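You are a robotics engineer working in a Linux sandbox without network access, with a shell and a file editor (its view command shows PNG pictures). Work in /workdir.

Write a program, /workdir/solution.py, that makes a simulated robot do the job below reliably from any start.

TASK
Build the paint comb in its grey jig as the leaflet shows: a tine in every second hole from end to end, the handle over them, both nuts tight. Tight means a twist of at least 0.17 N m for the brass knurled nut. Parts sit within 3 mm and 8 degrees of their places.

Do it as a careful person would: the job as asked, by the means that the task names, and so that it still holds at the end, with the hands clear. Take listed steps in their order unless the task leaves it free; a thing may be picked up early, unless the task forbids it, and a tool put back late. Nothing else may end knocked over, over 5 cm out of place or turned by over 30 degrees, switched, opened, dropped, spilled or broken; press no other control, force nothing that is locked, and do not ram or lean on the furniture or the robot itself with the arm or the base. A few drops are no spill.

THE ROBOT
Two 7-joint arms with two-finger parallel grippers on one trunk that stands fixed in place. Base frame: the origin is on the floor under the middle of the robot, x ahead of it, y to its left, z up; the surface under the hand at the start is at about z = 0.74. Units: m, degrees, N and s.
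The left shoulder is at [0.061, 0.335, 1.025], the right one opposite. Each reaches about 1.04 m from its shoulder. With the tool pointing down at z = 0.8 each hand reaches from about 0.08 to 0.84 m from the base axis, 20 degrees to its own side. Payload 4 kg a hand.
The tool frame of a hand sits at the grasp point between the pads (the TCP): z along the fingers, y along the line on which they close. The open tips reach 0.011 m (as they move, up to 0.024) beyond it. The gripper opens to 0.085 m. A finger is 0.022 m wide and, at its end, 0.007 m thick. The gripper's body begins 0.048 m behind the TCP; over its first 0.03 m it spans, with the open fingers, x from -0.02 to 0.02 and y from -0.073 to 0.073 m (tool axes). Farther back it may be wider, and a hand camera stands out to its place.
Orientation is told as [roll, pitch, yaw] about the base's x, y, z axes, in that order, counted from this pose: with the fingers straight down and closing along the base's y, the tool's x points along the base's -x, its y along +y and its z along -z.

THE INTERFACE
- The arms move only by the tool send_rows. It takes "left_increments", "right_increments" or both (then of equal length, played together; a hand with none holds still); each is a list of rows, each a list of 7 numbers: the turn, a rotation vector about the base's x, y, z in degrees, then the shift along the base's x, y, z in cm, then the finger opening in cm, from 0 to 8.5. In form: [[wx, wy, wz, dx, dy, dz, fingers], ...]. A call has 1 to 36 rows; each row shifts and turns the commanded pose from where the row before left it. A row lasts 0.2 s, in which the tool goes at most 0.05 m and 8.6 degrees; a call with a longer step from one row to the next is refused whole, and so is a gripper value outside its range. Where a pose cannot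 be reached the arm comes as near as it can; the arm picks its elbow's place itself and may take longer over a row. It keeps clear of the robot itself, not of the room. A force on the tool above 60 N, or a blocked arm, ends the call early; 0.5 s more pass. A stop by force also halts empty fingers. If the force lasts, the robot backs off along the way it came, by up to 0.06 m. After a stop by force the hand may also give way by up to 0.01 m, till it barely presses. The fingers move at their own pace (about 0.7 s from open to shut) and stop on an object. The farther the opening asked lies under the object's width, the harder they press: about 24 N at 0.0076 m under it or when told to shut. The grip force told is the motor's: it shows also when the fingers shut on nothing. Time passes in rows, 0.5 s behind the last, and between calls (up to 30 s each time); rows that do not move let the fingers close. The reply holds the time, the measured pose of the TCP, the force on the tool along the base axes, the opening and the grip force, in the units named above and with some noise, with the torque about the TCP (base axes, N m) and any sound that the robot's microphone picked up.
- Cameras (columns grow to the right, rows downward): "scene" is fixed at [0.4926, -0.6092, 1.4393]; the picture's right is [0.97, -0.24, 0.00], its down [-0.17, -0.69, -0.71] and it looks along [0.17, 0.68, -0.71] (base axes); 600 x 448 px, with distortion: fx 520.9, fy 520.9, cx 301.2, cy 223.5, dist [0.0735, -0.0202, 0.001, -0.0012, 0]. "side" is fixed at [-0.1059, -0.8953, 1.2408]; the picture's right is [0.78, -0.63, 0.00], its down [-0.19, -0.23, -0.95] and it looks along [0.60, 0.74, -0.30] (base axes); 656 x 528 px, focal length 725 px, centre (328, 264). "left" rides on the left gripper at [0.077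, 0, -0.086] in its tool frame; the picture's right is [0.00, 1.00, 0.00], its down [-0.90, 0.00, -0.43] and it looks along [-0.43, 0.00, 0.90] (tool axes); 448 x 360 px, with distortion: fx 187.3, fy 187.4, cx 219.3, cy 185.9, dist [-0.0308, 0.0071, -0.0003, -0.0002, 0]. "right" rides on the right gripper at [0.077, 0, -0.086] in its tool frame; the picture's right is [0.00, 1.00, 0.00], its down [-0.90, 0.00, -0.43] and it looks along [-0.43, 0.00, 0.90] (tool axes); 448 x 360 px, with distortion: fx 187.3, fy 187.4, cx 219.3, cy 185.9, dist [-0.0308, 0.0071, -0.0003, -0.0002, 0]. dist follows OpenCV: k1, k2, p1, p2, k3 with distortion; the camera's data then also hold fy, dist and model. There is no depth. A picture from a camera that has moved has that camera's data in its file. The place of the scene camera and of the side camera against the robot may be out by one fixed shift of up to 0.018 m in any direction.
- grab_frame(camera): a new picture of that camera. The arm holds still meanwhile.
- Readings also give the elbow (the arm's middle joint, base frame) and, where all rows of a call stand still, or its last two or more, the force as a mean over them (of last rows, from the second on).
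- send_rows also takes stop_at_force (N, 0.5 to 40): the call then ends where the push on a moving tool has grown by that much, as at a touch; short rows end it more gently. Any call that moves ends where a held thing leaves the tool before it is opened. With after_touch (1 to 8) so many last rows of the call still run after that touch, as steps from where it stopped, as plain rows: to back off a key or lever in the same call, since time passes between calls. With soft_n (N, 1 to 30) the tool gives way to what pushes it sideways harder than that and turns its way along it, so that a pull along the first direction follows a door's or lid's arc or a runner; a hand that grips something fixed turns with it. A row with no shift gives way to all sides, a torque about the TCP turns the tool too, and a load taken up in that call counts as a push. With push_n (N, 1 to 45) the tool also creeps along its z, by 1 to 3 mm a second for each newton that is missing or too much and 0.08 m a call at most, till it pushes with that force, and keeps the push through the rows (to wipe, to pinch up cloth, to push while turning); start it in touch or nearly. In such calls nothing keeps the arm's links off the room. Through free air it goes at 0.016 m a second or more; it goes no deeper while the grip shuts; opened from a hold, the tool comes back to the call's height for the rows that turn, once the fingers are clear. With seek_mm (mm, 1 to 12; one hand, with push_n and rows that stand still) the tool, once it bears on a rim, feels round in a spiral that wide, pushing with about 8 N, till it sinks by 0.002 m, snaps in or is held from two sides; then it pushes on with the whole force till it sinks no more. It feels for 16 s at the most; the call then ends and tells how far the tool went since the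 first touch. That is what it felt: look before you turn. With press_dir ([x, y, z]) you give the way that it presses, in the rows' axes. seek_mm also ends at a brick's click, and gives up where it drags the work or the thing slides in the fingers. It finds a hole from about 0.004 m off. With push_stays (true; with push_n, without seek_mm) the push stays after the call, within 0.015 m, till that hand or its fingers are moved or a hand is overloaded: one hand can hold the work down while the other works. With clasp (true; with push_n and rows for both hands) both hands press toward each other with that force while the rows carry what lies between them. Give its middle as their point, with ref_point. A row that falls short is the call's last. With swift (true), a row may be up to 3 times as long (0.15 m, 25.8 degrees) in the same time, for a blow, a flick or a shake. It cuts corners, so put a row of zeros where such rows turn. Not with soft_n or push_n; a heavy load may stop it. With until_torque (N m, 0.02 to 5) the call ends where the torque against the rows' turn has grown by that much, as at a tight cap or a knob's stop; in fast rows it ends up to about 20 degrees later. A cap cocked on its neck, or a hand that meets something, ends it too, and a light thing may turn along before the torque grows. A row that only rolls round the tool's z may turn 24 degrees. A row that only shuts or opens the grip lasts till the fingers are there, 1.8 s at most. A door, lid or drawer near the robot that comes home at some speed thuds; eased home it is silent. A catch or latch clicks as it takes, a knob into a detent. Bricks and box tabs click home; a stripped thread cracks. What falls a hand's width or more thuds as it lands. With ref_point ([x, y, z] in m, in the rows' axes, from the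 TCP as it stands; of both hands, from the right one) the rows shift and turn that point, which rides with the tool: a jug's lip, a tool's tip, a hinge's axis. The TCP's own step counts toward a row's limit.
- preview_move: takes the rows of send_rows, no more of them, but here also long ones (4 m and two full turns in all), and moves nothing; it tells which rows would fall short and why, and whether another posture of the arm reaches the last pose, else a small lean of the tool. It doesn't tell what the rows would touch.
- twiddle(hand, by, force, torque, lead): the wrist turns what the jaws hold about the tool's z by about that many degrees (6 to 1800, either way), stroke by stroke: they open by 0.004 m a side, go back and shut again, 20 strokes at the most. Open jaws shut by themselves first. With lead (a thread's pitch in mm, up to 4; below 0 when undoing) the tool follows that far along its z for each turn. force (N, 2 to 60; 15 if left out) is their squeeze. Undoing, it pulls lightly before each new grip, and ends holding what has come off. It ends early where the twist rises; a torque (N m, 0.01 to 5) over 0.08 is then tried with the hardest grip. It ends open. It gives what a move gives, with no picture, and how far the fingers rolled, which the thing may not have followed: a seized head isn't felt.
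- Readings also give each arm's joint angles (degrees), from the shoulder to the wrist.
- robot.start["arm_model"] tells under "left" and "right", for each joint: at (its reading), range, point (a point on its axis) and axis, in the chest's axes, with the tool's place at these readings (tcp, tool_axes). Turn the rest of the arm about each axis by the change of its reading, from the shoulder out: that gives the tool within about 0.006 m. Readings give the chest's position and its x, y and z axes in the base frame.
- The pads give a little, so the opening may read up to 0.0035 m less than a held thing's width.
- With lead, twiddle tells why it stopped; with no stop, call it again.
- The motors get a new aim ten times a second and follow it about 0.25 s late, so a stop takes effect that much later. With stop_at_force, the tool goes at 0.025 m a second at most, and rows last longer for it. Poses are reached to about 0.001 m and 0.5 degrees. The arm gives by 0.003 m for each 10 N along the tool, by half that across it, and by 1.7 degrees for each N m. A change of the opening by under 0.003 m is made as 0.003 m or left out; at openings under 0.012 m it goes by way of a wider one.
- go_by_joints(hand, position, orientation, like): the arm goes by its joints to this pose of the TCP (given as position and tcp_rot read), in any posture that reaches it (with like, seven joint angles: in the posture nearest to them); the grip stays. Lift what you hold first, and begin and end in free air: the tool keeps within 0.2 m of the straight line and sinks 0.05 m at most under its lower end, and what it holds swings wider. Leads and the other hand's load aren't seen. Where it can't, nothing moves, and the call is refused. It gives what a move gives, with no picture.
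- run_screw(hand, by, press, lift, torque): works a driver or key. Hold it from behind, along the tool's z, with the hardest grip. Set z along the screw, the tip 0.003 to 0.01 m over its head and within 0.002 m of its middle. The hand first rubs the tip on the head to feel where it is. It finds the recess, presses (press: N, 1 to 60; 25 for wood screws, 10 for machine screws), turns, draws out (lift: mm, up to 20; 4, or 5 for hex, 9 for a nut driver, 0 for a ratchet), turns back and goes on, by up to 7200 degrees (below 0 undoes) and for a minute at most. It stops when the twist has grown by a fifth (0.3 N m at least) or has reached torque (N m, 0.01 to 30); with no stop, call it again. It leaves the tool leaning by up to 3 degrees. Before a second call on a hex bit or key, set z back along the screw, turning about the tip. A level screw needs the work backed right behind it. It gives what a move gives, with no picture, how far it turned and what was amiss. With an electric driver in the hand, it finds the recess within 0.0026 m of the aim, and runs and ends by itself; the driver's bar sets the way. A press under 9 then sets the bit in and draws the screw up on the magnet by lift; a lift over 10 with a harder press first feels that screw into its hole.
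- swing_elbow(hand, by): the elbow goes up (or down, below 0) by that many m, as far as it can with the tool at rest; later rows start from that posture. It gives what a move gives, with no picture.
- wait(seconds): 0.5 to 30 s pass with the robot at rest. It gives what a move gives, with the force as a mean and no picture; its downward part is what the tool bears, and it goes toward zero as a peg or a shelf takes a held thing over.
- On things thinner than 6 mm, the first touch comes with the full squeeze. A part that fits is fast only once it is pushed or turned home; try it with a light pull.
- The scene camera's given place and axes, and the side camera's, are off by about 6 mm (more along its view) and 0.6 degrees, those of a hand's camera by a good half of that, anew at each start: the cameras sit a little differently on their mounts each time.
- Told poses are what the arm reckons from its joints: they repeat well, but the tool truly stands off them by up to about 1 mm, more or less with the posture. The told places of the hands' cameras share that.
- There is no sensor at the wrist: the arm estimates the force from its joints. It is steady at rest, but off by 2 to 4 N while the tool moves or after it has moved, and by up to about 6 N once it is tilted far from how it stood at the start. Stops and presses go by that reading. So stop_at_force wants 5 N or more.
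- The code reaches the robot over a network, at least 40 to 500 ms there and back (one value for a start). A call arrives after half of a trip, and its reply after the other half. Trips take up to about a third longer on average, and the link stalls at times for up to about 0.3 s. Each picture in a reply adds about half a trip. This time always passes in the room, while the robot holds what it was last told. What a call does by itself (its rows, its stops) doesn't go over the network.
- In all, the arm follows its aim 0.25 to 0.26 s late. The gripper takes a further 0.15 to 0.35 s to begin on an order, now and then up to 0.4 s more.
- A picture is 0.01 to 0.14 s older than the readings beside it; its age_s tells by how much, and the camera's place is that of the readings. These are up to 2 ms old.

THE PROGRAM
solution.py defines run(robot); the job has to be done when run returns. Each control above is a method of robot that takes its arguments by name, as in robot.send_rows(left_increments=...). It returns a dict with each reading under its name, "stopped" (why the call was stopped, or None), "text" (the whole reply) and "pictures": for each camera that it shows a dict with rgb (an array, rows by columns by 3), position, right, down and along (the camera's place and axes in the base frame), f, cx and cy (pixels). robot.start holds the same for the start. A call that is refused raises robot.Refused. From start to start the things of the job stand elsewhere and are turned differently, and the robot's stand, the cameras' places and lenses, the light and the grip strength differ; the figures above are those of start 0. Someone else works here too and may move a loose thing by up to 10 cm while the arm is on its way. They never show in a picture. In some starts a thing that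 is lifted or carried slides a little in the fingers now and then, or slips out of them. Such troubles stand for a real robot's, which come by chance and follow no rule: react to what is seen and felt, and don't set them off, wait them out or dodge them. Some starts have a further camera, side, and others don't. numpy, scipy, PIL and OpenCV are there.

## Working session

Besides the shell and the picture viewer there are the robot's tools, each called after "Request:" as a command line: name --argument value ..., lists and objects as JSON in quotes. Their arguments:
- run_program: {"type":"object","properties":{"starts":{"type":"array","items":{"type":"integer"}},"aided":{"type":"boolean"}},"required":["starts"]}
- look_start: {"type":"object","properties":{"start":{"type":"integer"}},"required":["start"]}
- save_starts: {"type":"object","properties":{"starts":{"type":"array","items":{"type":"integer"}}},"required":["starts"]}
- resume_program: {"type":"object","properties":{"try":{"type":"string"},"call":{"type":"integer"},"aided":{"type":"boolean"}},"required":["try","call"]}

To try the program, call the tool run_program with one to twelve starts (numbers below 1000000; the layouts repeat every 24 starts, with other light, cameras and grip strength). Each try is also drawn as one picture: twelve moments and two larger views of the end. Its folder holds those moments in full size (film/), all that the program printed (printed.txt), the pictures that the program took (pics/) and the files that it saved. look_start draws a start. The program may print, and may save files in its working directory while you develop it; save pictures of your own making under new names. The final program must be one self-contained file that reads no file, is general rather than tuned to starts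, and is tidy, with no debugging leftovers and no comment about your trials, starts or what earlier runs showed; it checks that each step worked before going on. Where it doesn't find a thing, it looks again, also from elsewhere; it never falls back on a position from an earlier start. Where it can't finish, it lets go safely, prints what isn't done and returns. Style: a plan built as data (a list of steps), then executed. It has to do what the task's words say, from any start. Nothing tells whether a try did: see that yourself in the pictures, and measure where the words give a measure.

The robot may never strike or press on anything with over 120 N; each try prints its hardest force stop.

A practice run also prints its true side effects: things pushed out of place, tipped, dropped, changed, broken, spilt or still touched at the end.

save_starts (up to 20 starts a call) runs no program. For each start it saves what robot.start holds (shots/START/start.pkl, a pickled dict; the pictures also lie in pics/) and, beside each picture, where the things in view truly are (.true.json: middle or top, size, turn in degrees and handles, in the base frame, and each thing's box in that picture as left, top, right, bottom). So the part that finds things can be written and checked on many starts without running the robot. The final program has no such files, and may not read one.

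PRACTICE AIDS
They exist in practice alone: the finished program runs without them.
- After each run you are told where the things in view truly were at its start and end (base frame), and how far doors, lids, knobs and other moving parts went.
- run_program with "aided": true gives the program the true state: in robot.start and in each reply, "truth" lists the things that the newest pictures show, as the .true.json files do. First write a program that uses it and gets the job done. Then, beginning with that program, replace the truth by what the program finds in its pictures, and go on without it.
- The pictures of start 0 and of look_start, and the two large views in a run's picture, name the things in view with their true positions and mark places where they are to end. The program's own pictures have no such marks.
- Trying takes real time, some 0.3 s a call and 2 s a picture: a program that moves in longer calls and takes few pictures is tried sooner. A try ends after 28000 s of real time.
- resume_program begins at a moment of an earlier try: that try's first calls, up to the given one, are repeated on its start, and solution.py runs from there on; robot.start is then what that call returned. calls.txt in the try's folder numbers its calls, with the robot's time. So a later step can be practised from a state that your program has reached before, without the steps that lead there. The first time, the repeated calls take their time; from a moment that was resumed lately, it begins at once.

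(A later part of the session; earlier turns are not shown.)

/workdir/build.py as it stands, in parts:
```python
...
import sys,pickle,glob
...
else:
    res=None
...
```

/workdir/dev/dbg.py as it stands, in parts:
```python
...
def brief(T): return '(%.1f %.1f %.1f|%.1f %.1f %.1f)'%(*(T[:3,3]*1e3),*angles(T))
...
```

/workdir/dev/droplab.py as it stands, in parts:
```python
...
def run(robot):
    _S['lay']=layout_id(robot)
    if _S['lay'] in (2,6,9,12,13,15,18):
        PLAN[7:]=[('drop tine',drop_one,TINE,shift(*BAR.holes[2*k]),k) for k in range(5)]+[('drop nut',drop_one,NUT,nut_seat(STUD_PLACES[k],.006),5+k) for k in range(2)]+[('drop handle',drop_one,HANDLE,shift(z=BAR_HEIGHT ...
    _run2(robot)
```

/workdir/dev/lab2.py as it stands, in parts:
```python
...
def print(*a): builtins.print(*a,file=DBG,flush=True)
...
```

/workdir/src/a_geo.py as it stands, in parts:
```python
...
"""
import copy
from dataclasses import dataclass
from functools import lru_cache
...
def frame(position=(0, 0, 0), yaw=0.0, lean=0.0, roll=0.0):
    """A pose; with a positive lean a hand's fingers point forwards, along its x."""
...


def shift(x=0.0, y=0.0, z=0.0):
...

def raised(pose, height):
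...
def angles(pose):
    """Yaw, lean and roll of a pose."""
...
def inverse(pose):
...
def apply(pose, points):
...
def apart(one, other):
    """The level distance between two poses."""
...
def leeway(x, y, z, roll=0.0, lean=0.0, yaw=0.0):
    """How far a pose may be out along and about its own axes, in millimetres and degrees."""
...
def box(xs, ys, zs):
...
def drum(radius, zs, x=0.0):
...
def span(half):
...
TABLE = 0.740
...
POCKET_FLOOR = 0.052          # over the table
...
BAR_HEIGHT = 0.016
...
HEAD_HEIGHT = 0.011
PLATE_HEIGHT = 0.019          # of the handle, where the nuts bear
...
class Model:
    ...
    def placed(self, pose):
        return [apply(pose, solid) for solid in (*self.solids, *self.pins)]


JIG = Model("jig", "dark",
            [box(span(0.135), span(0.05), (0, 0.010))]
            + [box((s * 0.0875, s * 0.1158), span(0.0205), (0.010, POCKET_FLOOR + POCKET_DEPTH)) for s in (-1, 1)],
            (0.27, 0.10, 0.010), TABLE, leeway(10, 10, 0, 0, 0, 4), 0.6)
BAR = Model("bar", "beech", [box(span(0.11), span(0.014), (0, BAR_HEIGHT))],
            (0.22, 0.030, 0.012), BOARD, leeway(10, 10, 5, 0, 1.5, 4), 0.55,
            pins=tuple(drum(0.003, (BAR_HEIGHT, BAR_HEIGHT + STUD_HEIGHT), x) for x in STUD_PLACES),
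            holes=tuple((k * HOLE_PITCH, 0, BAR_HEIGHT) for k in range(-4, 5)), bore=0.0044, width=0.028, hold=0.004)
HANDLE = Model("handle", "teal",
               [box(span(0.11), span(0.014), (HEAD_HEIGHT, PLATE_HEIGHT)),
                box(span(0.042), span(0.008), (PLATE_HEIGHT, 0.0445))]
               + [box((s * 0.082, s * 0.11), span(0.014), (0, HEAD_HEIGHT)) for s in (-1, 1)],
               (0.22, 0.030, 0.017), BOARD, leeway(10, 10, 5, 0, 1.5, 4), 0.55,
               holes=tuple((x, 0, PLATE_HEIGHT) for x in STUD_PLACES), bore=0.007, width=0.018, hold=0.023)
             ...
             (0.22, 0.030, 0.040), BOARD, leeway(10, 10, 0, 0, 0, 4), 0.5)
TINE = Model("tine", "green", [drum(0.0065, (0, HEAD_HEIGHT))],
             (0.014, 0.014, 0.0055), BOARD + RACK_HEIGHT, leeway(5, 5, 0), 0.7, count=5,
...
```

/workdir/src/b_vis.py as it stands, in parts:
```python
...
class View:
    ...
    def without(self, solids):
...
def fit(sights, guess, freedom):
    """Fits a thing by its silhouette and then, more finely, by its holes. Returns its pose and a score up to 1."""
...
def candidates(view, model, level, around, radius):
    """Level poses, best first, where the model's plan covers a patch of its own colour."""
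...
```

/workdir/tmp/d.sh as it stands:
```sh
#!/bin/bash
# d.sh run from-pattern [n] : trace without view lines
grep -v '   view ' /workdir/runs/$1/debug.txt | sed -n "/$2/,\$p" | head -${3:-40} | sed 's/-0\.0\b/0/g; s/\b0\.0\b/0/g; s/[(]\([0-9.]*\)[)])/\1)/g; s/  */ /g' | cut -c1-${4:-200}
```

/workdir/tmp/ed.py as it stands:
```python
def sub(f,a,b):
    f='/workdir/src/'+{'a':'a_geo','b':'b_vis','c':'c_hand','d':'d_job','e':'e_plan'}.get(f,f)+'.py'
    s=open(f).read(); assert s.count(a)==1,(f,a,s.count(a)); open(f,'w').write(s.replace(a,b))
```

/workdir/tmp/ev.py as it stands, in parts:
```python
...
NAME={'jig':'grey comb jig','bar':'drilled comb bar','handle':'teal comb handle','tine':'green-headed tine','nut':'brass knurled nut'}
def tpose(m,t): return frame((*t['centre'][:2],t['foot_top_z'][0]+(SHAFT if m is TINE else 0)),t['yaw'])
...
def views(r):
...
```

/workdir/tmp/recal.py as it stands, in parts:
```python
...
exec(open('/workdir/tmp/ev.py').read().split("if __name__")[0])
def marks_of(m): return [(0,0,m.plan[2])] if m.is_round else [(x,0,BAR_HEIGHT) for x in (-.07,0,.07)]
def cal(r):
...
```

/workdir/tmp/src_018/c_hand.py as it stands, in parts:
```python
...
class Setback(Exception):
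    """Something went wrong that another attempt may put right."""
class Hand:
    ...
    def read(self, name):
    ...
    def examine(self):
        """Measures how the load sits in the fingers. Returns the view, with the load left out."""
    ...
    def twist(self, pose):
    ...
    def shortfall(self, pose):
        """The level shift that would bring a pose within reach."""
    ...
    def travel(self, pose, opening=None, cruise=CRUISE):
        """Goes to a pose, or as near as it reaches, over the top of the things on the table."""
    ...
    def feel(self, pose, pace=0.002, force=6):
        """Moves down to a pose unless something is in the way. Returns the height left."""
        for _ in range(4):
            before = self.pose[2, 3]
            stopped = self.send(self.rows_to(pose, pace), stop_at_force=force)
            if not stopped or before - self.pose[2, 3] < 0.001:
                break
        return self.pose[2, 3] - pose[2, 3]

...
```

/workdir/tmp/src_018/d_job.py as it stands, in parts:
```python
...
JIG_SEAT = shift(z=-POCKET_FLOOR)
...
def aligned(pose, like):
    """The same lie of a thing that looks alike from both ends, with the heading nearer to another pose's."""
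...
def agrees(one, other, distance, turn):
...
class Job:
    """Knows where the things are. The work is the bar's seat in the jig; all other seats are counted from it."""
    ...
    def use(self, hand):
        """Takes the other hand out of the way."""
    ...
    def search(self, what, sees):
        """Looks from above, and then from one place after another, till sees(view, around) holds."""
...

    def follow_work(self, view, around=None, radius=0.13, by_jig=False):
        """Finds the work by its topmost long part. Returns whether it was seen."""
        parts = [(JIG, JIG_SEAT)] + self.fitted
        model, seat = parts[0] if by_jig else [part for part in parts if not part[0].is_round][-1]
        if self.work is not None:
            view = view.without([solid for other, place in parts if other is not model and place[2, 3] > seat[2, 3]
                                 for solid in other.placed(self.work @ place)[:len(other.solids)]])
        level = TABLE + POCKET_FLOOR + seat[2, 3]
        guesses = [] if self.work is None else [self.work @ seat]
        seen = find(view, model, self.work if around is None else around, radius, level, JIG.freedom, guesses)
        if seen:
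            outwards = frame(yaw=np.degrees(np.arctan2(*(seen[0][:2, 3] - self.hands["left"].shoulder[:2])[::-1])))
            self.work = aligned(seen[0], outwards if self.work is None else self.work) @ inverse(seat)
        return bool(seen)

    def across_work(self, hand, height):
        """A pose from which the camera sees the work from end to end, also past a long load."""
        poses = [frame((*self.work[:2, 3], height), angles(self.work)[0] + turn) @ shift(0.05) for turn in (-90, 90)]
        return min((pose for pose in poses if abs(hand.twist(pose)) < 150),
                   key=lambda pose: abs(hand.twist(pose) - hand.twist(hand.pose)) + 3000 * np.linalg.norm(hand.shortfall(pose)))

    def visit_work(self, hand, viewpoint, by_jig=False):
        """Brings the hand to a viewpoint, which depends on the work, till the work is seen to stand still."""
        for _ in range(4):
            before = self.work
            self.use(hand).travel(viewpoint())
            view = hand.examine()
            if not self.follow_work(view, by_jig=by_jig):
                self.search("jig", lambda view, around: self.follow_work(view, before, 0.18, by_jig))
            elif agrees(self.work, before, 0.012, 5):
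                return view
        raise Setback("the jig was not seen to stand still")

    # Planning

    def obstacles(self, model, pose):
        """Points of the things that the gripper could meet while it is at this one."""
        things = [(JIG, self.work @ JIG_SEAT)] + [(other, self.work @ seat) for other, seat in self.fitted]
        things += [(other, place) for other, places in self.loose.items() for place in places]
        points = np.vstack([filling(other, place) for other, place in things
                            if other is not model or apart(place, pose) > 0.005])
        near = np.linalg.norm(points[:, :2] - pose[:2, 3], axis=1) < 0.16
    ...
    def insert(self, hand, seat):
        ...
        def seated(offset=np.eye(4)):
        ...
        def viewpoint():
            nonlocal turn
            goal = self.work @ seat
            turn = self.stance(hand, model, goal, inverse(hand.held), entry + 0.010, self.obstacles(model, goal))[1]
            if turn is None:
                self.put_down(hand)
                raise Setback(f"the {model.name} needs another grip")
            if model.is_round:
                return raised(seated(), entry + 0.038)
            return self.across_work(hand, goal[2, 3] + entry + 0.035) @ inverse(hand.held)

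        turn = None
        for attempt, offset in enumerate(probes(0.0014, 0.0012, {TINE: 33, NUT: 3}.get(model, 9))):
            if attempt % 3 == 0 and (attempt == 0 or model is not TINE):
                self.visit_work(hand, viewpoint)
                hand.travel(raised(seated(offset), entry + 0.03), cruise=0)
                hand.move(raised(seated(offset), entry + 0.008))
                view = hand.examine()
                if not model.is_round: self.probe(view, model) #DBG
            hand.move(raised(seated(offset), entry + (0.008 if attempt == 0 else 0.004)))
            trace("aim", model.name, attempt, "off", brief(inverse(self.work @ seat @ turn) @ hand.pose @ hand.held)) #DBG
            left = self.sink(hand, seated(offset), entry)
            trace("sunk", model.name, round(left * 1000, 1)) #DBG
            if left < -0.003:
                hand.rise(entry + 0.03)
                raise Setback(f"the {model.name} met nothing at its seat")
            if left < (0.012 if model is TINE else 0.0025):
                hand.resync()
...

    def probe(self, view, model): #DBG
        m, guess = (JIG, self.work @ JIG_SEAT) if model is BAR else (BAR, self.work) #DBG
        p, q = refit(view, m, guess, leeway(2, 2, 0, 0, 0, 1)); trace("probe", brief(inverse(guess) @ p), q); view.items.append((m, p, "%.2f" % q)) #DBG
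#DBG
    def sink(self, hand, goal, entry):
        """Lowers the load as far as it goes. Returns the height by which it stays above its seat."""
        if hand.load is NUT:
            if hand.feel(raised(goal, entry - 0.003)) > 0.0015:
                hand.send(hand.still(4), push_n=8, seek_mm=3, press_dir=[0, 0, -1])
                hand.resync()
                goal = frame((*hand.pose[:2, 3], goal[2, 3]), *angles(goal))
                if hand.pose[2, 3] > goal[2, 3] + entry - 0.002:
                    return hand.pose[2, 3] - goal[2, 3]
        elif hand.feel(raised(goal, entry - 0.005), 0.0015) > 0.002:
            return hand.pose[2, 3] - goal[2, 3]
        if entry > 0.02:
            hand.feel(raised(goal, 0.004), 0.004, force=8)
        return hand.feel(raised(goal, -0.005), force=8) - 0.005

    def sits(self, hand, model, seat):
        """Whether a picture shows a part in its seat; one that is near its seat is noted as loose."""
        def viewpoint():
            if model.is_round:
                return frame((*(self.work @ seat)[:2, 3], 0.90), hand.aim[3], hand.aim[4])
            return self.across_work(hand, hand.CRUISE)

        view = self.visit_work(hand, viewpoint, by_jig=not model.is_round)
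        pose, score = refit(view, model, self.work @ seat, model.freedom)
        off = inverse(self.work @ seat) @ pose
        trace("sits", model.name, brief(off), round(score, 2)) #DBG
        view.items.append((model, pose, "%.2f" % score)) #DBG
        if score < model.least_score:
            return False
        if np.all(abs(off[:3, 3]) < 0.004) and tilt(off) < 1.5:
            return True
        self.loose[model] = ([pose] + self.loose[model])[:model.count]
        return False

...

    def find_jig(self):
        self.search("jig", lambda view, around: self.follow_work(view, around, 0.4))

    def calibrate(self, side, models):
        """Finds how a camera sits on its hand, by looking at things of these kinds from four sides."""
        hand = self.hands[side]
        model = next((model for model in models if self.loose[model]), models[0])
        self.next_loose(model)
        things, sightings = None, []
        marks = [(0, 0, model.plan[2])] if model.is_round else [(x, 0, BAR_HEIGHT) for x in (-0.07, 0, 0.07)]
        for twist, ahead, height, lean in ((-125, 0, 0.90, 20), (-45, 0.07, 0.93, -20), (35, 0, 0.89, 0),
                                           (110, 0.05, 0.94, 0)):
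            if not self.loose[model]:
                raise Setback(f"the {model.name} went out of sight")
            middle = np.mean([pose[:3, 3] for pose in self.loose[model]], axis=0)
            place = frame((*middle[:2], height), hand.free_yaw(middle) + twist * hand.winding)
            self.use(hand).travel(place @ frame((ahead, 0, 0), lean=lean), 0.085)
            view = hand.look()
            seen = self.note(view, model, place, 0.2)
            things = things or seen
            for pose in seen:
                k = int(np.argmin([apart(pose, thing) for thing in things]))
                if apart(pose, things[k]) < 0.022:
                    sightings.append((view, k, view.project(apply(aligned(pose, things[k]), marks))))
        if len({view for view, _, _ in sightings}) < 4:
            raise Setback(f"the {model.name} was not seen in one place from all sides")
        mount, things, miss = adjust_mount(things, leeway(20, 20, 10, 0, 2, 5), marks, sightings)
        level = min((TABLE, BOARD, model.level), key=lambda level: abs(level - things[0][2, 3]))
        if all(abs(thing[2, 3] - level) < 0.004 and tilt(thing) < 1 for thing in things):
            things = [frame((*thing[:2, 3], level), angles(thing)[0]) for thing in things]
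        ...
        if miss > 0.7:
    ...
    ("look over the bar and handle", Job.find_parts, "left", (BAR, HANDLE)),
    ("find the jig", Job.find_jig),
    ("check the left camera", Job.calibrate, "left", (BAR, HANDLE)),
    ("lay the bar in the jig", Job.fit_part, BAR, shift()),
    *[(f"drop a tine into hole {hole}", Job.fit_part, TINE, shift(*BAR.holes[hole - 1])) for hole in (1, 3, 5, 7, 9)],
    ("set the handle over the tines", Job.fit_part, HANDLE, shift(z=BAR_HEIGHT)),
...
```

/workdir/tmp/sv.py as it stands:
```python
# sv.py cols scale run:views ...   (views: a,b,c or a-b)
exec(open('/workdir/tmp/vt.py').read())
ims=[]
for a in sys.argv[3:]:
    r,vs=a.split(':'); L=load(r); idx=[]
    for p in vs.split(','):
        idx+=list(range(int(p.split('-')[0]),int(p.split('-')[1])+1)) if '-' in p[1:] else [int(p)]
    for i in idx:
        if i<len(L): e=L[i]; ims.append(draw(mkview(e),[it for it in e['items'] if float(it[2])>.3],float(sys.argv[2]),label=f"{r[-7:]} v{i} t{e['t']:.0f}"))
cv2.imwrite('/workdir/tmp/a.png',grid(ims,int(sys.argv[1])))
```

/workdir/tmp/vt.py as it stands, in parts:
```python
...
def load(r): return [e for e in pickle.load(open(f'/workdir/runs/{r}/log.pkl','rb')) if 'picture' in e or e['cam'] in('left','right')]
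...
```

```bash
cd /workdir && python - <<'E'
exec(open('tmp/ed.py').read())
sub('a','import copy\nfrom dataclasses import dataclass','import copy\nfrom dataclasses import dataclass, replace')
sub('a','''(*self.solids, *self.pins)]

''','''(*self.solids, *self.pins)]

    def moved(self, pose):
        return replace(self, solids=[apply(pose, solid) for solid in self.solids], pins=(),
                       holes=tuple(apply(pose, hole) for hole in self.holes))

''')
sub('a','[drum(0.0065, (0, HEAD_HEIGHT))]','[drum(0.0063, (0, HEAD_HEIGHT))]')
sub('a','''[box(span(0.11), span(0.014), (HEAD_HEIGHT, PLATE_HEIGHT)),
                box(span(0.042), span(0.008), (PLATE_HEIGHT, 0.0445))]
               + [box((s * 0.082, s * 0.11), span(0.014)''','''[box(span(0.1098), span(0.0138), (HEAD_HEIGHT, PLATE_HEIGHT)),
                box(span(0.042), span(0.0077), (PLATE_HEIGHT, 0.0442))]
               + [box((s * 0.082, s * 0.1098), span(0.0138)''')
s=open('src/d_job.py').read()
a=s.index('    def follow_work('); b=s.index('    def across_work(')
s=s[:a]+'''    def fit_work(self, view, guess, coming=()):
        """Fits the jig and the topmost long part in it. Returns the pose of the work and a score."""
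        parts = [(JIG, JIG_SEAT), *self.fitted]
        solids = [solid for model, seat in (*parts, *coming) for solid in model.placed(guess @ seat)]
        sights = []
        for model, seat in [parts[0]] + [part for part in self.fitted if not part[0].is_round][-1:]:
            top = model.placed(guess @ seat)[-1 if model is JIG else 0][:, 2].max()
            above = [solid for solid in solids if solid[:, 2].max() > top + 0.002 and solid[:, 2].min() < top - 1e-4
                     or model is not HANDLE and solid[:, 2].max() > top + 0.002]
            sights.append((view.without(above), model.moved(seat)))
        pose, score = fit(sights, guess, JIG.freedom)
        finer, agreement = fit(sights[-1:], pose, leeway(1, 1, 0, 0, 0, 0.5))
        view.items += [(model, finer @ seat, "%.2f/%.2f" % (score, agreement)) for model, seat in parts if not model.is_round] #DBG
        trace("work", brief(finer), round(score, 2), round(agreement, 2), brief(inverse(pose) @ finer)) #DBG
        return (finer if agreement > 0.5 else pose), score

    def follow_work(self, view, around=None, radius=0.13, coming=()):
        """Finds the work where it was, or else within a radius. Returns whether it was seen."""
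        fits = [] if self.work is None else [self.fit_work(view, self.work, coming)]
        if not any(score > 0.7 for _, score in fits):
            centre = (self.work if around is None else around)[:2, 3]
            for model, seat in [(JIG, JIG_SEAT)] + [part for part in self.fitted if not part[0].is_round][-1:]:
                for guess in candidates(view, model, TABLE + POCKET_FLOOR + seat[2, 3], centre, radius):
                    outwards = frame(yaw=np.degrees(np.arctan2(*(guess[:2, 3] - self.hands["left"].shoulder[:2])[::-1])))
                    guess = aligned(guess, outwards if self.work is None else self.work) @ inverse(seat)
                    fits.append(self.fit_work(view, self.fit_work(view, guess, coming)[0], coming))
        pose, score = max(fits, key=lambda entry: entry[1], default=(None, 0))
        if score > 0.55:
            self.work = pose
        return score > 0.55

'''+s[b:]
open('src/d_job.py','w').write(s)
sub('d','def visit_work(self, hand, viewpoint, by_jig=False):','def visit_work(self, hand, viewpoint, coming=()):')
sub('d','self.follow_work(view, by_jig=by_jig)','self.follow_work(view, coming=coming)')
sub('d','before, 0.18, by_jig))','before, 0.18, coming))')
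sub('d','''            if model.is_round:
                return raised(seated(), entry + 0.038)
            return self.across_work(hand, goal[2, 3] + entry + 0.035) @ inverse(hand.held)
''','''            if model.is_round:
                return raised(seated(), entry + 0.03)
            return min((raised(seated(shift(y=aside)), entry + 0.03) for aside in (-0.04, 0.04)),
                       key=lambda pose: apart(pose, frame(hand.shoulder)))
''')
sub('d','''                hand.travel(raised(seated(offset), entry + 0.03), cruise=0)
''','')
sub('d','''                if not model.is_round: self.probe(view, model) #DBG
''','''                self.fit_work(view, self.work) #DBG
''')
s=open('src/d_job.py').read(); a=s.index('    def probe('); b=s.index('    def sink('); open('src/d_job.py','w').write(s[:a]+s[b:])
sub('d','by_jig=not model.is_round)','[(model, seat)])')
sub('d','''[(x, 0, BAR_HEIGHT) for x in (-0.07, 0, 0.07)]''','''np.linspace(model.holes[0], model.holes[-1], 3)''')
sub('d','''        for _ in range(4):
            before = self.work
''','''        for _ in range(4):
            before = self.work
''')
sub('c','''            if not stopped or before - self.pose[2, 3] < 0.001:''','''            if not stopped or before - self.pose[2, 3] < 0.001:''')
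s=open('tmp/sv.py').read().replace("float(it[2])>.3","float(it[2][:4])>.3"); open('tmp/sv.py','w').write(s)
s=open('tmp/recal.py').read().replace("[(x,0,BAR_HEIGHT) for x in (-.07,0,.07)]","np.linspace(m.holes[0],m.holes[-1],3)"); open('tmp/recal.py','w').write(s)
E
python tmp/recal.py '018*' handle
cat > tmp/w1.py <<'E'
import sys
sys.argv=['x','bar']
exec(open('/workdir/tmp/ev.py').read().split("if __name__")[0])
def trace(*a): print('   ',*a)
for r in ('018_start3','018_start5'):
    for i,e,v,held in views(r):
        B=[t for t in e['truth'] if t['name']==NAME['bar']]
        if not B or abs(B[0]['foot_top_z'][0]-.792)>.002 or held is BAR or 'tine' not in e['step']: continue
        J=tpose(BAR,B[0]); job=Job.__new__(Job); job.fitted=[(BAR,shift())]; job.work=J@shift(.004,.003); job.hands={'left':type('H',(),{'shoulder':np.array([.06,.335,1])})}
        if apart(J,e['hand_pose'])>.15: continue
        print(r,i,brief(J),brief(e['hand_pose']),job.follow_work(v))
E
python tmp/w1.py | cut -c1-130 | head -30
```

```text
start1  handle   3 (0.4 1.8 4.6|-0.1 -0.1 -0.2) miss 0.19 err [-0.65  0.61]
start13 handle   4 (2.8 1.2 -2.1|-0.9 -0.0 0.3) miss 0.75 err [-1.91  1.4 ]
start15 handle   4 (-0.9 0.7 3.6|0.0 -0.3 -0.3) miss 0.13 err [-0.62 -0.08]
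start5  handle   3 (1.9 0.6 -0.2|-0.4 -0.3 0.2) miss 0.26 err [-2.04 -0.04]
start9  handle   4 (-0.6 4.5 3.4|-0.1 0.1 -0.2) miss 0.14 err [1.05 0.7 ]
    work (625.2 44.5 792.0|-173.1 -0.0 0.0) 0.73 0.58 (-0.0 -0.0 0.0|-0.0 -0.0 0.0)
018_start3 21 (625.0 45.0 792.0|-173.0 -0.0 0.0) (553.9 35.8 920.6|-173.5 -0.1 0.1) True
    work (625.0 44.5 792.0|-173.1 -0.0 0.0) 0.61 0.58 (-0.0 0.0 0.0|-0.0 -0.0 0.0)
    work (605.6 -35.4 792.0|-177.5 -0.0 0.0) 0.13 0.0 (0.0 0.0 0.0|0.0 -0.0 0.0)
    work (604.9 -29.3 792.0|-173.1 -0.0 0.0) 0.18 0.0 (-0.0 0.0 0.0|0.0 -0.0 0.0)
    work (699.9 -17.8 792.0|-173.2 -0.0 0.0) 0.13 0.0 (0.0 0.0 0.0|-0.0 -0.0 0.0)
    work (710.1 -16.6 792.0|-173.1 -0.0 0.0) 0.14 0.0 (0.0 0.0 0.0|-0.0 -0.0 0.0)
    work (607.6 42.4 792.0|-173.1 -0.0 0.0) 0.58 0.58 (0.0 -0.0 0.0|-0.0 -0.0 0.0)
    work (624.9 44.5 792.0|-173.1 -0.0 0.0) 0.57 0.58 (-0.0 0.0 0.0|-0.0 -0.0 0.0)
    work (677.0 50.8 792.0|-173.1 -0.0 0.0) 0.58 0.58 (0.0 0.0 0.0|-0.0 -0.0 0.0)
    work (677.0 50.8 792.0|-173.1 -0.0 0.0) 0.61 0.58 (0.0 0.0 0.0|-0.0 -0.0 0.0)
    work (531.1 33.2 792.0|-173.2 -0.0 0.0) 0.43 0.45 (0.0 0.1 0.0|0.1 -0.0 0.0)
    work (531.1 33.2 792.0|-173.2 -0.0 0.0) 0.44 0.47 (-0.1 0.1 0.0|0.1 -0.0 0.0)
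018_start3 22 (625.0 45.0 792.0|-173.0 -0.0 0.0) (554.7 37.3 890.3|-173.6 -0.1 0.1) True
    work (625.0 44.8 792.0|-173.4 -0.0 0.0) 0.68 0.77 (-0.0 0.0 0.0|-0.0 -0.0 0.0)
    work (593.8 -29.3 792.0|-173.3 -0.0 0.0) 0.19 0.0 (0.0 0.0 0.0|-0.0 -0.0 0.0)
    work (586.5 -30.1 792.0|-173.4 -0.0 0.0) 0.17 0.0 (-0.0 -0.0 0.0|0.0 -0.0 0.0)
    work (690.0 -18.0 792.0|-173.3 -0.0 0.0) 0.15 0.0 (0.0 0.0 0.0|0.0 -0.0 0.0)
    work (701.7 -16.7 792.0|-173.3 -0.0 0.0) 0.17 0.0 (-0.0 -0.0 0.0|0.0 -0.0 0.0)
    work (625.0 44.8 792.0|-173.4 -0.0 0.0) 0.68 0.77 (-0.0 0.0 0.0|-0.0 -0.0 0.0)
    work (625.0 44.8 792.0|-173.4 -0.0 0.0) 0.75 0.89 (-0.0 0.0 0.0|-0.0 -0.0 0.0)
    work (711.7 54.9 792.0|-173.4 -0.0 0.0) 0.58 0.58 (-0.0 0.0 0.0|-0.0 -0.0 0.0)
    work (729.1 56.9 792.0|-173.4 -0.0 0.0) 0.54 0.55 (0.0 0.1 0.0|-0.1 -0.0 0.0)
    work (548.5 35.9 792.0|-173.3 -0.0 0.0) 0.42 0.4 (0.1 -0.3 0.0|0.0 -0.0 0.0)
    work (537.4 34.6 792.0|-173.4 -0.0 0.0) 0.39 0.31 (0.0 -0.3 0.0|0.0 -0.0 0.0)
018_start3 23 (625.0 45.0 792.0|-173.0 -0.0 0.0) (556.0 36.4 899.9|-173.6 -0.1 0.2) True
    work (625.3 44.9 792.0|-173.3 -0.0 0.0) 0.67 0.77 (-0.0 -0.0 0.0|-0.0 -0.0 0.0)
    work (610.7 -27.7 792.0|-173.3 -0.0 0.0) 0.2 0.0 (0.0 0.0 0.0|0.0 -0.0 0.0)
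    work (607.4 -28.1 792.0|-173.2 -0.0 0.0) 0.15 0.0 (0.0 0.0 0.0|-0.0 -0.0 0.0)
    work (710.0 -16.0 792.0|-173.3 -0.0 0.0) 0.15 0.0 (-0.0 0.0 0.0|0.0 -0.0 0.0)
```

```bash
cd /workdir && python - <<'E'
exec(open('tmp/ed.py').read())
s=open('src/d_job.py').read()
a=s.index('    def fit_work('); b=s.index('    # Planning')
s=s[:a]+'''    def long_parts(self):
        """The jig and the topmost long part in it, with their seats."""
        return [(JIG, JIG_SEAT)] + [part for part in self.fitted if not part[0].is_round][-1:]

    def fit_work(self, view, guess, freedom, coming=()):
        """Fits the work as a whole and then by its top. Returns its pose and a score."""
        solids = [solid for model, seat in (*self.fitted, *coming) for solid in model.placed(guess @ seat)]
        sights = []
        for model, seat in self.long_parts():
            top = model.placed(guess @ seat)[0][:, 2].max()
            above = [solid for solid in solids if solid[:, 2].max() > top + 0.002
                     and not (model is HANDLE and np.ptp(solid, axis=0).max() > 0.05)]
            sights.append((view.without(above), model.moved(seat)))
        pose, score = fit(sights, guess, freedom)
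        finer, agreement = fit(sights[-1:], pose, leeway(1, 1, 0, 0, 0, 0.5))
        view.items += [(model, finer @ seat, "%.2f/%.2f" % (score, agreement)) for model, seat in self.long_parts()] #DBG
        if score > 0.35: trace("work", brief(finer), round(score, 2), round(agreement, 2), brief(inverse(guess) @ finer)) #DBG
        return (finer if agreement > 0.5 else pose), score

    def spot_work(self, view, around, radius, coming):
        """Looks for the work within a radius of a pose. Returns whether it was seen."""
        guesses = [] if self.work is None else [self.work]
        for model, seat in self.long_parts():
            for pose in candidates(view, model, TABLE + POCKET_FLOOR + seat[2, 3], around[:2, 3], radius):
                outwards = frame(yaw=np.degrees(np.arctan2(*(pose[:2, 3] - self.hands["left"].shoulder[:2])[::-1])))
                guess = aligned(pose, outwards if self.work is None else self.work) @ inverse(seat)
                guesses.append(self.fit_work(view, guess, JIG.freedom, coming)[0])
        pose, score = max((self.fit_work(view, guess, JIG.freedom, coming) for guess in guesses),
                          key=lambda entry: entry[1], default=(None, 0))
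        if score > JIG.least_score:
            self.work = pose
        return score > JIG.least_score

    def across_work(self, hand):
        """A pose from which the camera sees the work from end to end, also past a long load."""
        poses = [frame((*self.work[:2, 3], 0.95), angles(self.work)[0] + turn) @ shift(0.05) for turn in (-90, 90)]
        return min((pose for pose in poses if abs(hand.twist(pose)) < 150),
                   key=lambda pose: abs(hand.twist(pose) - hand.twist(hand.pose))
                   + 3000 * np.linalg.norm(hand.shortfall(pose)))

    def find_work(self, coming=()):
        """Finds the work afresh, till a view across it shows it where it was last seen."""
        hand = self.hand
        for _ in range(4):
            before = self.work
            if before is not None:
                self.use(hand).travel(self.across_work(hand))
                if self.spot_work(hand.examine(), before, 0.13, coming):
                    if agrees(self.work, before, 0.03, 15):
                        return
                    continue
            self.search("jig", lambda view, around: self.spot_work(view, around, 0.4, coming))
        raise Setback("the jig was not seen to stand still")

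    def visit_work(self, hand, viewpoint, coming=()):
        """Brings the hand to a viewpoint, which depends on the work, and measures the work from there."""
        for _ in range(3):
            self.use(hand).travel(viewpoint())
            view = hand.examine()
            pose, score = self.fit_work(view, self.work, leeway(3, 3, 0, 0, 0, 1), coming)
            if score > 0.4 and agrees(pose, self.work, 0.006, 2):
                self.work = pose
                return view
            self.find_work(coming)
        raise Setback("the jig is not where it was seen")

'''+s[b:]
open('src/d_job.py','w').write(s)
sub('d','''    def find_jig(self):
        self.search("jig", lambda view, around: self.follow_work(view, around, 0.4))

''','')
sub('d','''    ("find the jig", Job.find_jig),
    ("check the left camera", Job.calibrate, "left", (BAR, HANDLE)),
''','''    ("check the left camera", Job.calibrate, "left", (BAR, HANDLE)),
    ("find the jig", Job.find_work),
''')
sub('d','self.fit_work(view, self.work) #DBG','self.fit_work(view, self.work, leeway(2, 2, 0, 0, 0, 1)) #DBG')
sub('d','self.across_work(hand, hand.CRUISE)','self.across_work(hand)')
sub('d','''        if len({view for view, _, _ in sightings}) < 4:''','''        if len({view for view, _, _ in sightings}) < 4:''')
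s=open('dev/droplab.py').read().replace("(2,6,9,12,13,15,18)","(2,6,9,12,13,15,18)"); open('dev/droplab.py','w').write(s)
E
python build.py dev extra=dev/droplab.py
```

```text
1319 lines
```

Request:
run_program --starts '[1,3]' --aided true

```text
start 1: the program ran to its end; ended at 312 s after 211 calls; force stops 0; side effects: none; picture: runs/019_start1/film.png
truly, at the start (base frame, m): grey comb jig middle [0.678, 0.15, 0.77], turned -90.0 degrees; drilled comb bar middle [0.661, 0.422, 0.772], turned -13.0 degrees; green-headed tine middle [0.572, -0.101, 0.78], turned -89.0 degrees; green-headed tine middle [0.622, -0.1, 0.78], turned -89.0 degrees; green-headed tine middle [0.672, -0.098, 0.78], turned -89.0 degrees; green-headed tine middle [0.722, -0.097, 0.78], turned -89.0 degrees; green-headed tine middle [0.772, -0.096, 0.78], turned -89.0 degrees; teal comb handle middle [0.615, 0.569, 0.771], turned -176.0 degrees; brass knurled nut middle [0.616, -0.17, 0.754], turned -24.0 degrees; brass knurled nut middle [0.709, -0.06, 0.754], turned 59.0 degrees; comb tine board middle [0.673, -0.143, 0.769], turned -89.0 degrees
truly, at the end (base frame, m): grey comb jig middle [0.678, 0.15, 0.77], turned -90.0 degrees; drilled comb bar middle [0.661, 0.422, 0.772], turned -13.0 degrees; green-headed tine middle [0.572, -0.101, 0.78], turned -89.0 degrees; green-headed tine middle [0.622, -0.1, 0.78], turned -89.0 degrees; green-headed tine middle [0.672, -0.098, 0.78], turned -89.0 degrees; green-headed tine middle [0.722, -0.097, 0.78], turned -89.0 degrees; green-headed tine middle [0.772, -0.096, 0.78], turned -89.0 degrees; teal comb handle middle [0.615, 0.569, 0.771], turned -176.0 degrees; brass knurled nut middle [0.616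, -0.17, 0.754], turned -24.0 degrees; brass knurled nut middle [0.709, -0.06, 0.754], turned 59.0 degrees; comb bar board middle [0.622, 0.475, 0.744], turned -78.0 degrees
lay the bar in the jig: the bar could not be picked up
lay the bar in the jig: the bar could not be picked up
lay the bar in the jig: the bar could not be picked up
lay the bar in the jig: the bar could not be picked up
lay the bar in the jig: the bar could not be picked up
Not done: lay the bar in the jig; drop a tine into hole 1; drop a tine into hole 3; drop a tine into hole 5; drop a tine into hole 7; drop a tine into hole 9; set the handle over the tines; set the first nut on its stud; tighten the first nut; set the second nut on its stud; tighten the second nut

start 3: the program ran to its end; ended at 560 s after 379 calls; force stops 0; side effects: none; picture: runs/019_start3/film.png
truly, at the start (base frame, m): grey comb jig middle [0.624, 0.044, 0.77], turned -173.0 degrees; drilled comb bar middle [0.611, 0.322, 0.772], turned 168.0 degrees; green-headed tine middle [0.528, -0.155, 0.78], turned -90.0 degrees; green-headed tine middle [0.578, -0.155, 0.78], turned -90.0 degrees; green-headed tine middle [0.628, -0.155, 0.78], turned -90.0 degrees; green-headed tine middle [0.678, -0.155, 0.78], turned -90.0 degrees; green-headed tine middle [0.728, -0.155, 0.78], turned -90.0 degrees; teal comb handle middle [0.569, 0.486, 0.768], turned 46.0 degrees; brass knurled nut middle [0.578, -0.117, 0.754], turned -90.0 degrees; brass knurled nut middle [0.683, -0.212, 0.754], turned 118.0 degrees; comb tine board middle [0.628, -0.2, 0.769], turned -90.0 degrees; comb bar board middle [0.595, 0.406, 0.744], turned -87.0 degrees
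truly, at the end (base frame, m): grey comb jig middle [0.624, 0.044, 0.77], turned -173.0 degrees; drilled comb bar middle [0.625, 0.044, 0.815], turned -173.0 degrees; green-headed tine middle [0.555, 0.035, 0.789], turned -155.0 degrees; green-headed tine middle [0.59, 0.04, 0.789], turned -158.0 degrees; green-headed tine middle [0.625, 0.044, 0.789], turned -4.0 degrees; green-headed tine middle [0.66, 0.047, 0.789], turned -40.0 degrees; green-headed tine middle [0.695, 0.051, 0.789], turned -93.0 degrees; teal comb handle middle [0.626, 0.043, 0.83], turned 7.0 degrees; brass knurled nut middle [0.578, -0.117, 0.754], turned -90.0 degrees; brass knurled nut middle [0.683, -0.212, 0.754], turned 118.0 degrees; comb bar board middle [0.595, 0.406, 0.744], turned -87.0 degrees
lay the bar in the jig: the bar did not go into its seat
set the handle over the tines: the handle is not in its seat
set the handle over the tines: the handle is not in its seat
set the handle over the tines: the handle is not in its seat
set the handle over the tines: the handle is not in its seat
set the handle over the tines: the handle is not in its seat
Not done: set the handle over the tines; set the first nut on its stud; tighten the first nut; set the second nut on its stud; tighten the second nut
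```

```bash
cd /workdir; tmp/d.sh 019_start1 'STEP 6' 16 170; echo; tmp/d.sh 019_start3 'STEP 6' 400 170 | grep -E 'aim|sunk|held|work|SETB|STEP|sits|at ' | head -42
```

```text
 53.6 #26 STEP 6 lay the bar in the jig
 53.6 #26 plan bar (661.5 422.9 748.8|167.4 -0.8 0) 2.3 left (661.1 423.0 777.0|167.4 -0.8 0)
 57.3 #27 l 11 (660.8 422.8 869.3|167.5 -1.0 0) e[-0.2 -0.2 -0.7 0 0 0] F [-1.4, 1.47, -0.26] Tz -0.09 w 0.0418 0.1 j7 22.5 
 57.3 #28 find bar [((661.6 423.0 749.2|167.3 0.1 0), 0.82)]
 59.1 #29 l 4 (661.6 422.3 821.3|167.5 0.1 0) e[-0.4 -0.7 -0.7 0 0.1 0] F [-0.19, 1.25, 0.08] Tz 0.09 w 0.0418 0 j7 22.3 
 62.2 #30 l 12 (662.1 422.2 775.2|167.5 0.2 0.1) e[0.1 -0.8 -1.8 0 0.2 0.1] F [0.2, 2.0, 1.4] Tz 0.15 w 0.0418 0.1 j7 22.3 6 
 62.2 #31 at bar (644.3 427.0 749.3|167.2 0.1 0) 0.52 off (18.4 -0.9 2.2|-0.3 -0.1 -0.1)
 63.9 #32 l 1 (662.3 422.4 775.6|167.5 0.1 0) e[0.3 -0.6 -1.4 0 0.1 0] F [0.25, 2.02, 1.46] Tz 0.15 w 0.0554 0 j7 22.3 
 65.4 #33 l 4 (661.9 422.3 826.5|167.5 0.1 0) e[-0.1 -0.7 -0.5 0 0.1 0] F [-1.0, 0.7, -0.3] Tz 0.01 w 0.0554 0 j7 22.2 
 65.4 #33 plan bar (661.6 423.0 749.2|167.3 0.1 0) 2.3 left (661.6 423.0 777.4|167.3 0.1 0)
 66.9 #34 l 4 (662.3 422.5 869.2|167.5 0.1 0) e[0.3 -0.5 -0.8 0 0.1 0] F [-0.2, 0.25, -0.51] Tz -0.03 w 0.0418 0.1 j7 22.1 
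 66.9 #35 find bar [((661.4 423.3 749.1|167.3 0.2 0), 0.84)]
 68.7 #36 l 4 (662.4 422.4 821.4|167.5 0.1 0) e[0.4 -0.6 -0.6 0 0.1 0] F [-0.7, 1.13, 0.15] Tz -0.18 w 0.0418 0.1 j7 22.1 
 71.8 #37 l 12 (661.7 422.6 775.1|167.5 0.1 0) e[-0.3 -0.4 -1.9 0 0.1 0] F [-0.4, 1.9, 1.2] Tz 0.13 w 0.0418 0 j7 23.0 6 
 71.8 #38 at bar (644.0 427.1 749.2|167.3 0.2 0) 0.52 off (18.2 -0.6 2.2|-0.2 0.1 0)
 73.5 #39 l 1 (661.9 422.6 775.4|167.5 0.1 0) e[-0.1 -0.4 -1.6 0 0.1 0] F [-0.34, 1.87, 1.26] Tz 0.13 w 0.0554 0.1 j7 23.0 

 56.8 #30 STEP 6 lay the bar in the jig
 66.8 #36 at bar (630.9 317.7 751.4|168.5 -0.5 0) 0.28 off (-18.6 1.2 1.6|0.1 -0.1 -0.1)
 76.3 #43 at bar (612.1 321.6 751.0|168.5 -0.2 0) 0.76 off (0 0.5 1.0|0.1 0.1 -0.1)
 78.2 #45 held bar (0.2 0.2 -0.3|0 0.2 0) 0.8 abs (0.5 0.2 -28.0|0.2 0.3 -0.1)
 83.3 #48 held bar (0.4 0.3 -0.1|-0.1 0.1 0) 1.02 abs (0.9 0.5 -28.1|0.1 0.4 -0.1)
 83.3 #48 work (628.0 43.5 792.0|6.7 0 0) 0.85 0.86 (3.2 -0.5 0|0 0 0)
 85.1 #50 held bar (-0.3 0.4 0.5|0 0 0) 1.01 abs (0.6 0.9 -27.7|0.1 0.3 -0.1)
 85.1 #50 work (627.5 44.3 792.0|6.5 0 0) 0.81 0.84 (-0.5 0.9 0|-0.2 0 0)
 88.0 #52 aim bar 0 off (0.8 0.3 16.9|-0.3 -0.4 -0.1)
 92.0 #54 sunk bar 5.5
 95.6 #57 aim bar 1 off (-2.0 -0.2 13.9|-0.3 0 0)
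 97.5 #58 sunk bar 6.4
 99.8 #60 aim bar 2 off (1.0 -0.2 13.4|-0.3 0 0)
 103.2 #62 sunk bar 5.8
 106.8 #65 held bar (-0.2 -0.5 -0.4|0 -2.0 0) 1.01 abs (0.4 0.5 -28.1|0.1 -1.6 -0.1)
 106.8 #65 work (627.9 43.4 792.0|6.7 0 0) 0.83 0.83 (-0.2 -0.1 0|0 0 0)
 108.7 #67 held bar (0 0.1 0.4|0 -0.1 0) 1.0 abs (0.5 0.6 -27.7|0 -1.7 -0.1)
 108.7 #67 work (627.4 44.4 792.0|6.5 0 0) 0.84 0.81 (-0.4 1.1 0|-0.2 0 0)
 110.3 #68 aim bar 3 off (-0.8 -1.1 13.6|-0.1 -0.4 -0.2)
 112.2 #69 sunk bar 6.3
 114.5 #71 aim bar 4 off (-0.1 0.6 13.6|-0.2 -0.1 0)
 116.4 #72 sunk bar 6.3
 118.8 #74 aim bar 5 off (-3.6 0.3 13.9|-0.2 -0.1 0)
 120.6 #75 sunk bar 6.3
 124.2 #78 held bar (-0.2 -0.1 0.1|0 -2.2 0) 1.01 abs (0.3 0.5 -27.6|0 -3.9 -0.1)
 124.2 #78 work (627.8 43.3 792.0|6.7 0 0) 0.89 0.93 (-0.1 0 0|0 0 0)
 126.0 #80 held bar (-0.1 -0.3 -0.4|0 0 0) 1.01 abs (0.1 0.2 -28.0|0 -3.9 -0.1)
 126.0 #80 work (626.3 44.3 792.0|6.5 0 0) 0.92 0.91 (-1.4 1.2 0|-0.2 0 0)
 127.7 #81 aim bar 6 off (-1.7 -1.3 13.4|-0.2 0 -0.2)
 129.6 #82 sunk bar 6.1
 131.9 #84 aim bar 7 off (-1.2 1.0 13.6|-0.3 0.1 -0.3)
 133.8 #85 sunk bar 6.4
 136.2 #87 aim bar 8 off (1.6 -1.9 13.4|-0.2 0.1 -0.3)
 139.6 #89 sunk bar 5.5
 140.7 #90 SETBACK lay the bar in the jig the bar did not go into its seat
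 143.0 #92 held bar (-0.2 0.4 0.3|-0.1 -2.0 0) 1.02 abs (-0.1 0.7 -27.7|-0.1 -5.9 -0.1)
 143.0 #92 work (627.9 43.4 792.0|6.6 0 0) 0.78 0.85 (0.1 0 0|-0.1 0 0)
 144.8 #94 held bar (0.1 -0.3 -0.2|0.1 0.1 0) 0.99 abs (0 0.4 -27.9|-0.1 -5.8 -0.1)
 144.8 #94 work (622.7 43.8 792.0|6.5 0 0) 0.43 0.49 (-5.1 1.1 0|-0.1 0 0)
 146.3 #95 aim bar 0 off (-0.3 -0.3 17.3|-0.2 0 -0.1)
 148.8 #96 sunk bar 6.0
 153.7 #100 aim bar 1 off (-1.9 0 13.8|-0.2 0 -0.1)
```

```bash
cd /workdir && grep -n -B1 -E '#(48|50) held' runs/019_start3/debug.txt | grep view; grep -E 'mount|STEP 5' -A0 runs/019_start3/debug.txt;  tmp/d.sh 019_start3 'STEP 5' 14 170 | grep work; python tmp/sv.py 2 2 019_start3:17,18
```

```text
89-  83.3 #48    view 19
93-  85.1 #50    view 20
  18.4 #11 mount right (0.8 1.6 5.2|-0.3 -0.0 0.2) 0.15 20
--
  38.9 #22 mount left (-2.1 0.3 -1.4|-0.1 -0.0 0.0) 0.22 4
--
  38.9 #22 STEP 5 find the jig
 49.6 #26 work (654.9 44.5 792.0|6.5 0 0) 0.57 0.56 (-4.0 5.0 0|6.5 0 0)
 49.6 #26 work (546.5 759.6 792.0|0.1 0 0) 0.41 0.39 (7.6 9.1 0|0.1 0 0)
 49.6 #26 work (650.6 44.0 792.0|6.6 0 0) 0.56 0.55 (-4.3 0.1 0|0.1 0 0)
 49.6 #26 work (546.2 759.6 792.0|0 0 0) 0.42 0.42 (0 0.2 0|0 0 0)
 52.7 #28 work (624.7 43.6 792.0|6.5 0 0) 0.94 0.94 (1.1 -3.7 0|-1.5 0 0)
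 52.7 #28 work (624.7 43.6 792.0|6.5 0 0) 0.94 0.94 (0 0 0|0 0 0)
 56.8 #30 work (624.8 43.6 792.0|6.7 0 0) 0.97 0.97 (3.1 -0.4 0|-1.3 0 0)
 56.8 #30 work (624.8 43.6 792.0|6.7 0 0) 0.96 0.97 (0.1 0 0|0.1 0 0)
 56.8 #30 work (624.8 43.6 792.0|6.7 0 0) 0.97 0.96 (0 0 0|0 0 0)
```

View /workdir/tmp/a.png

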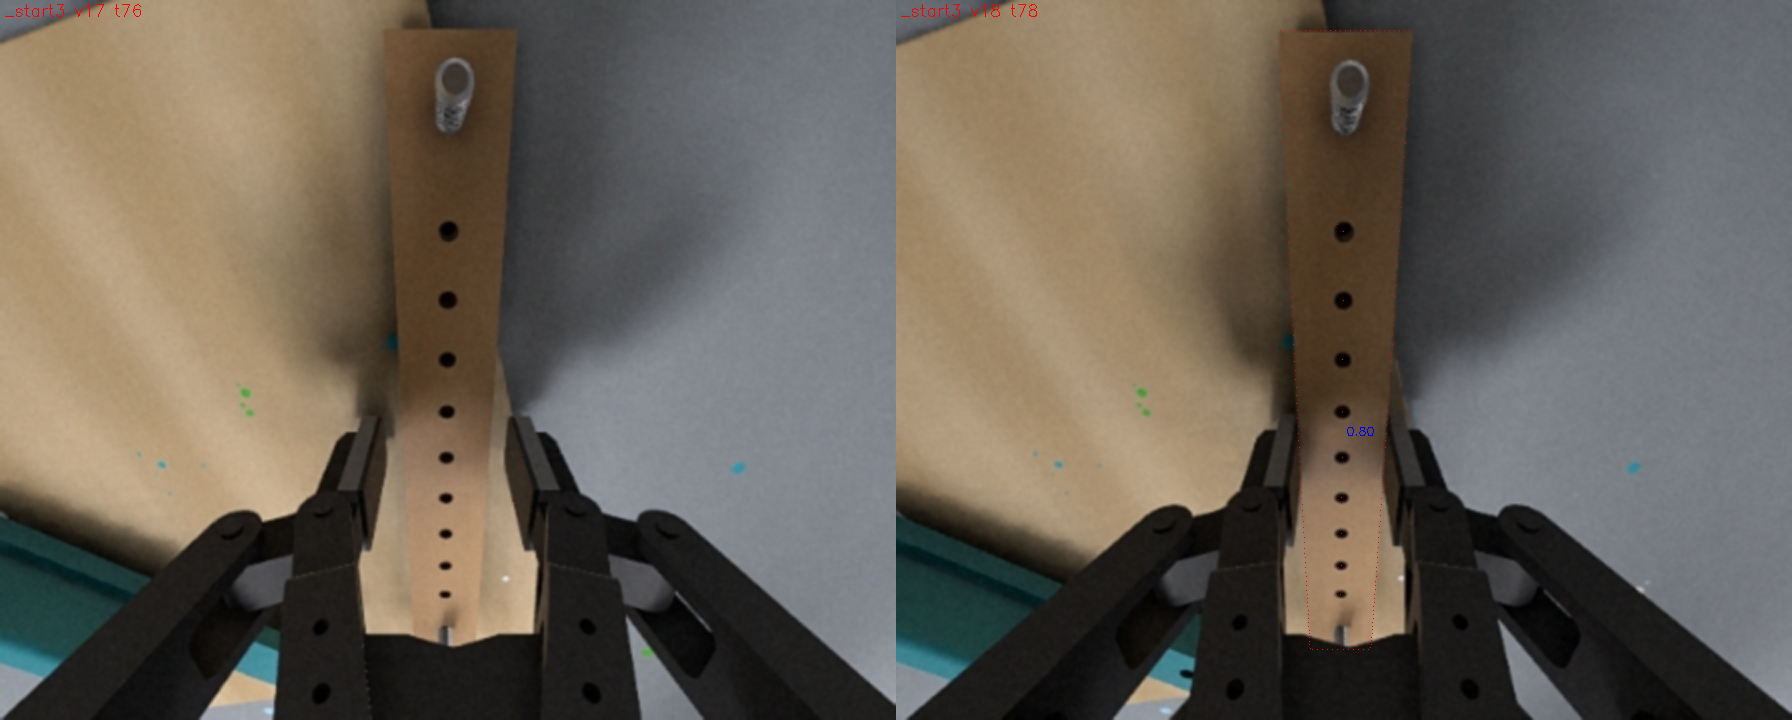

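```bash
cd /workdir && python tmp/sv.py 2 1.8 019_start3:19,20
```

```text
(no output)
```

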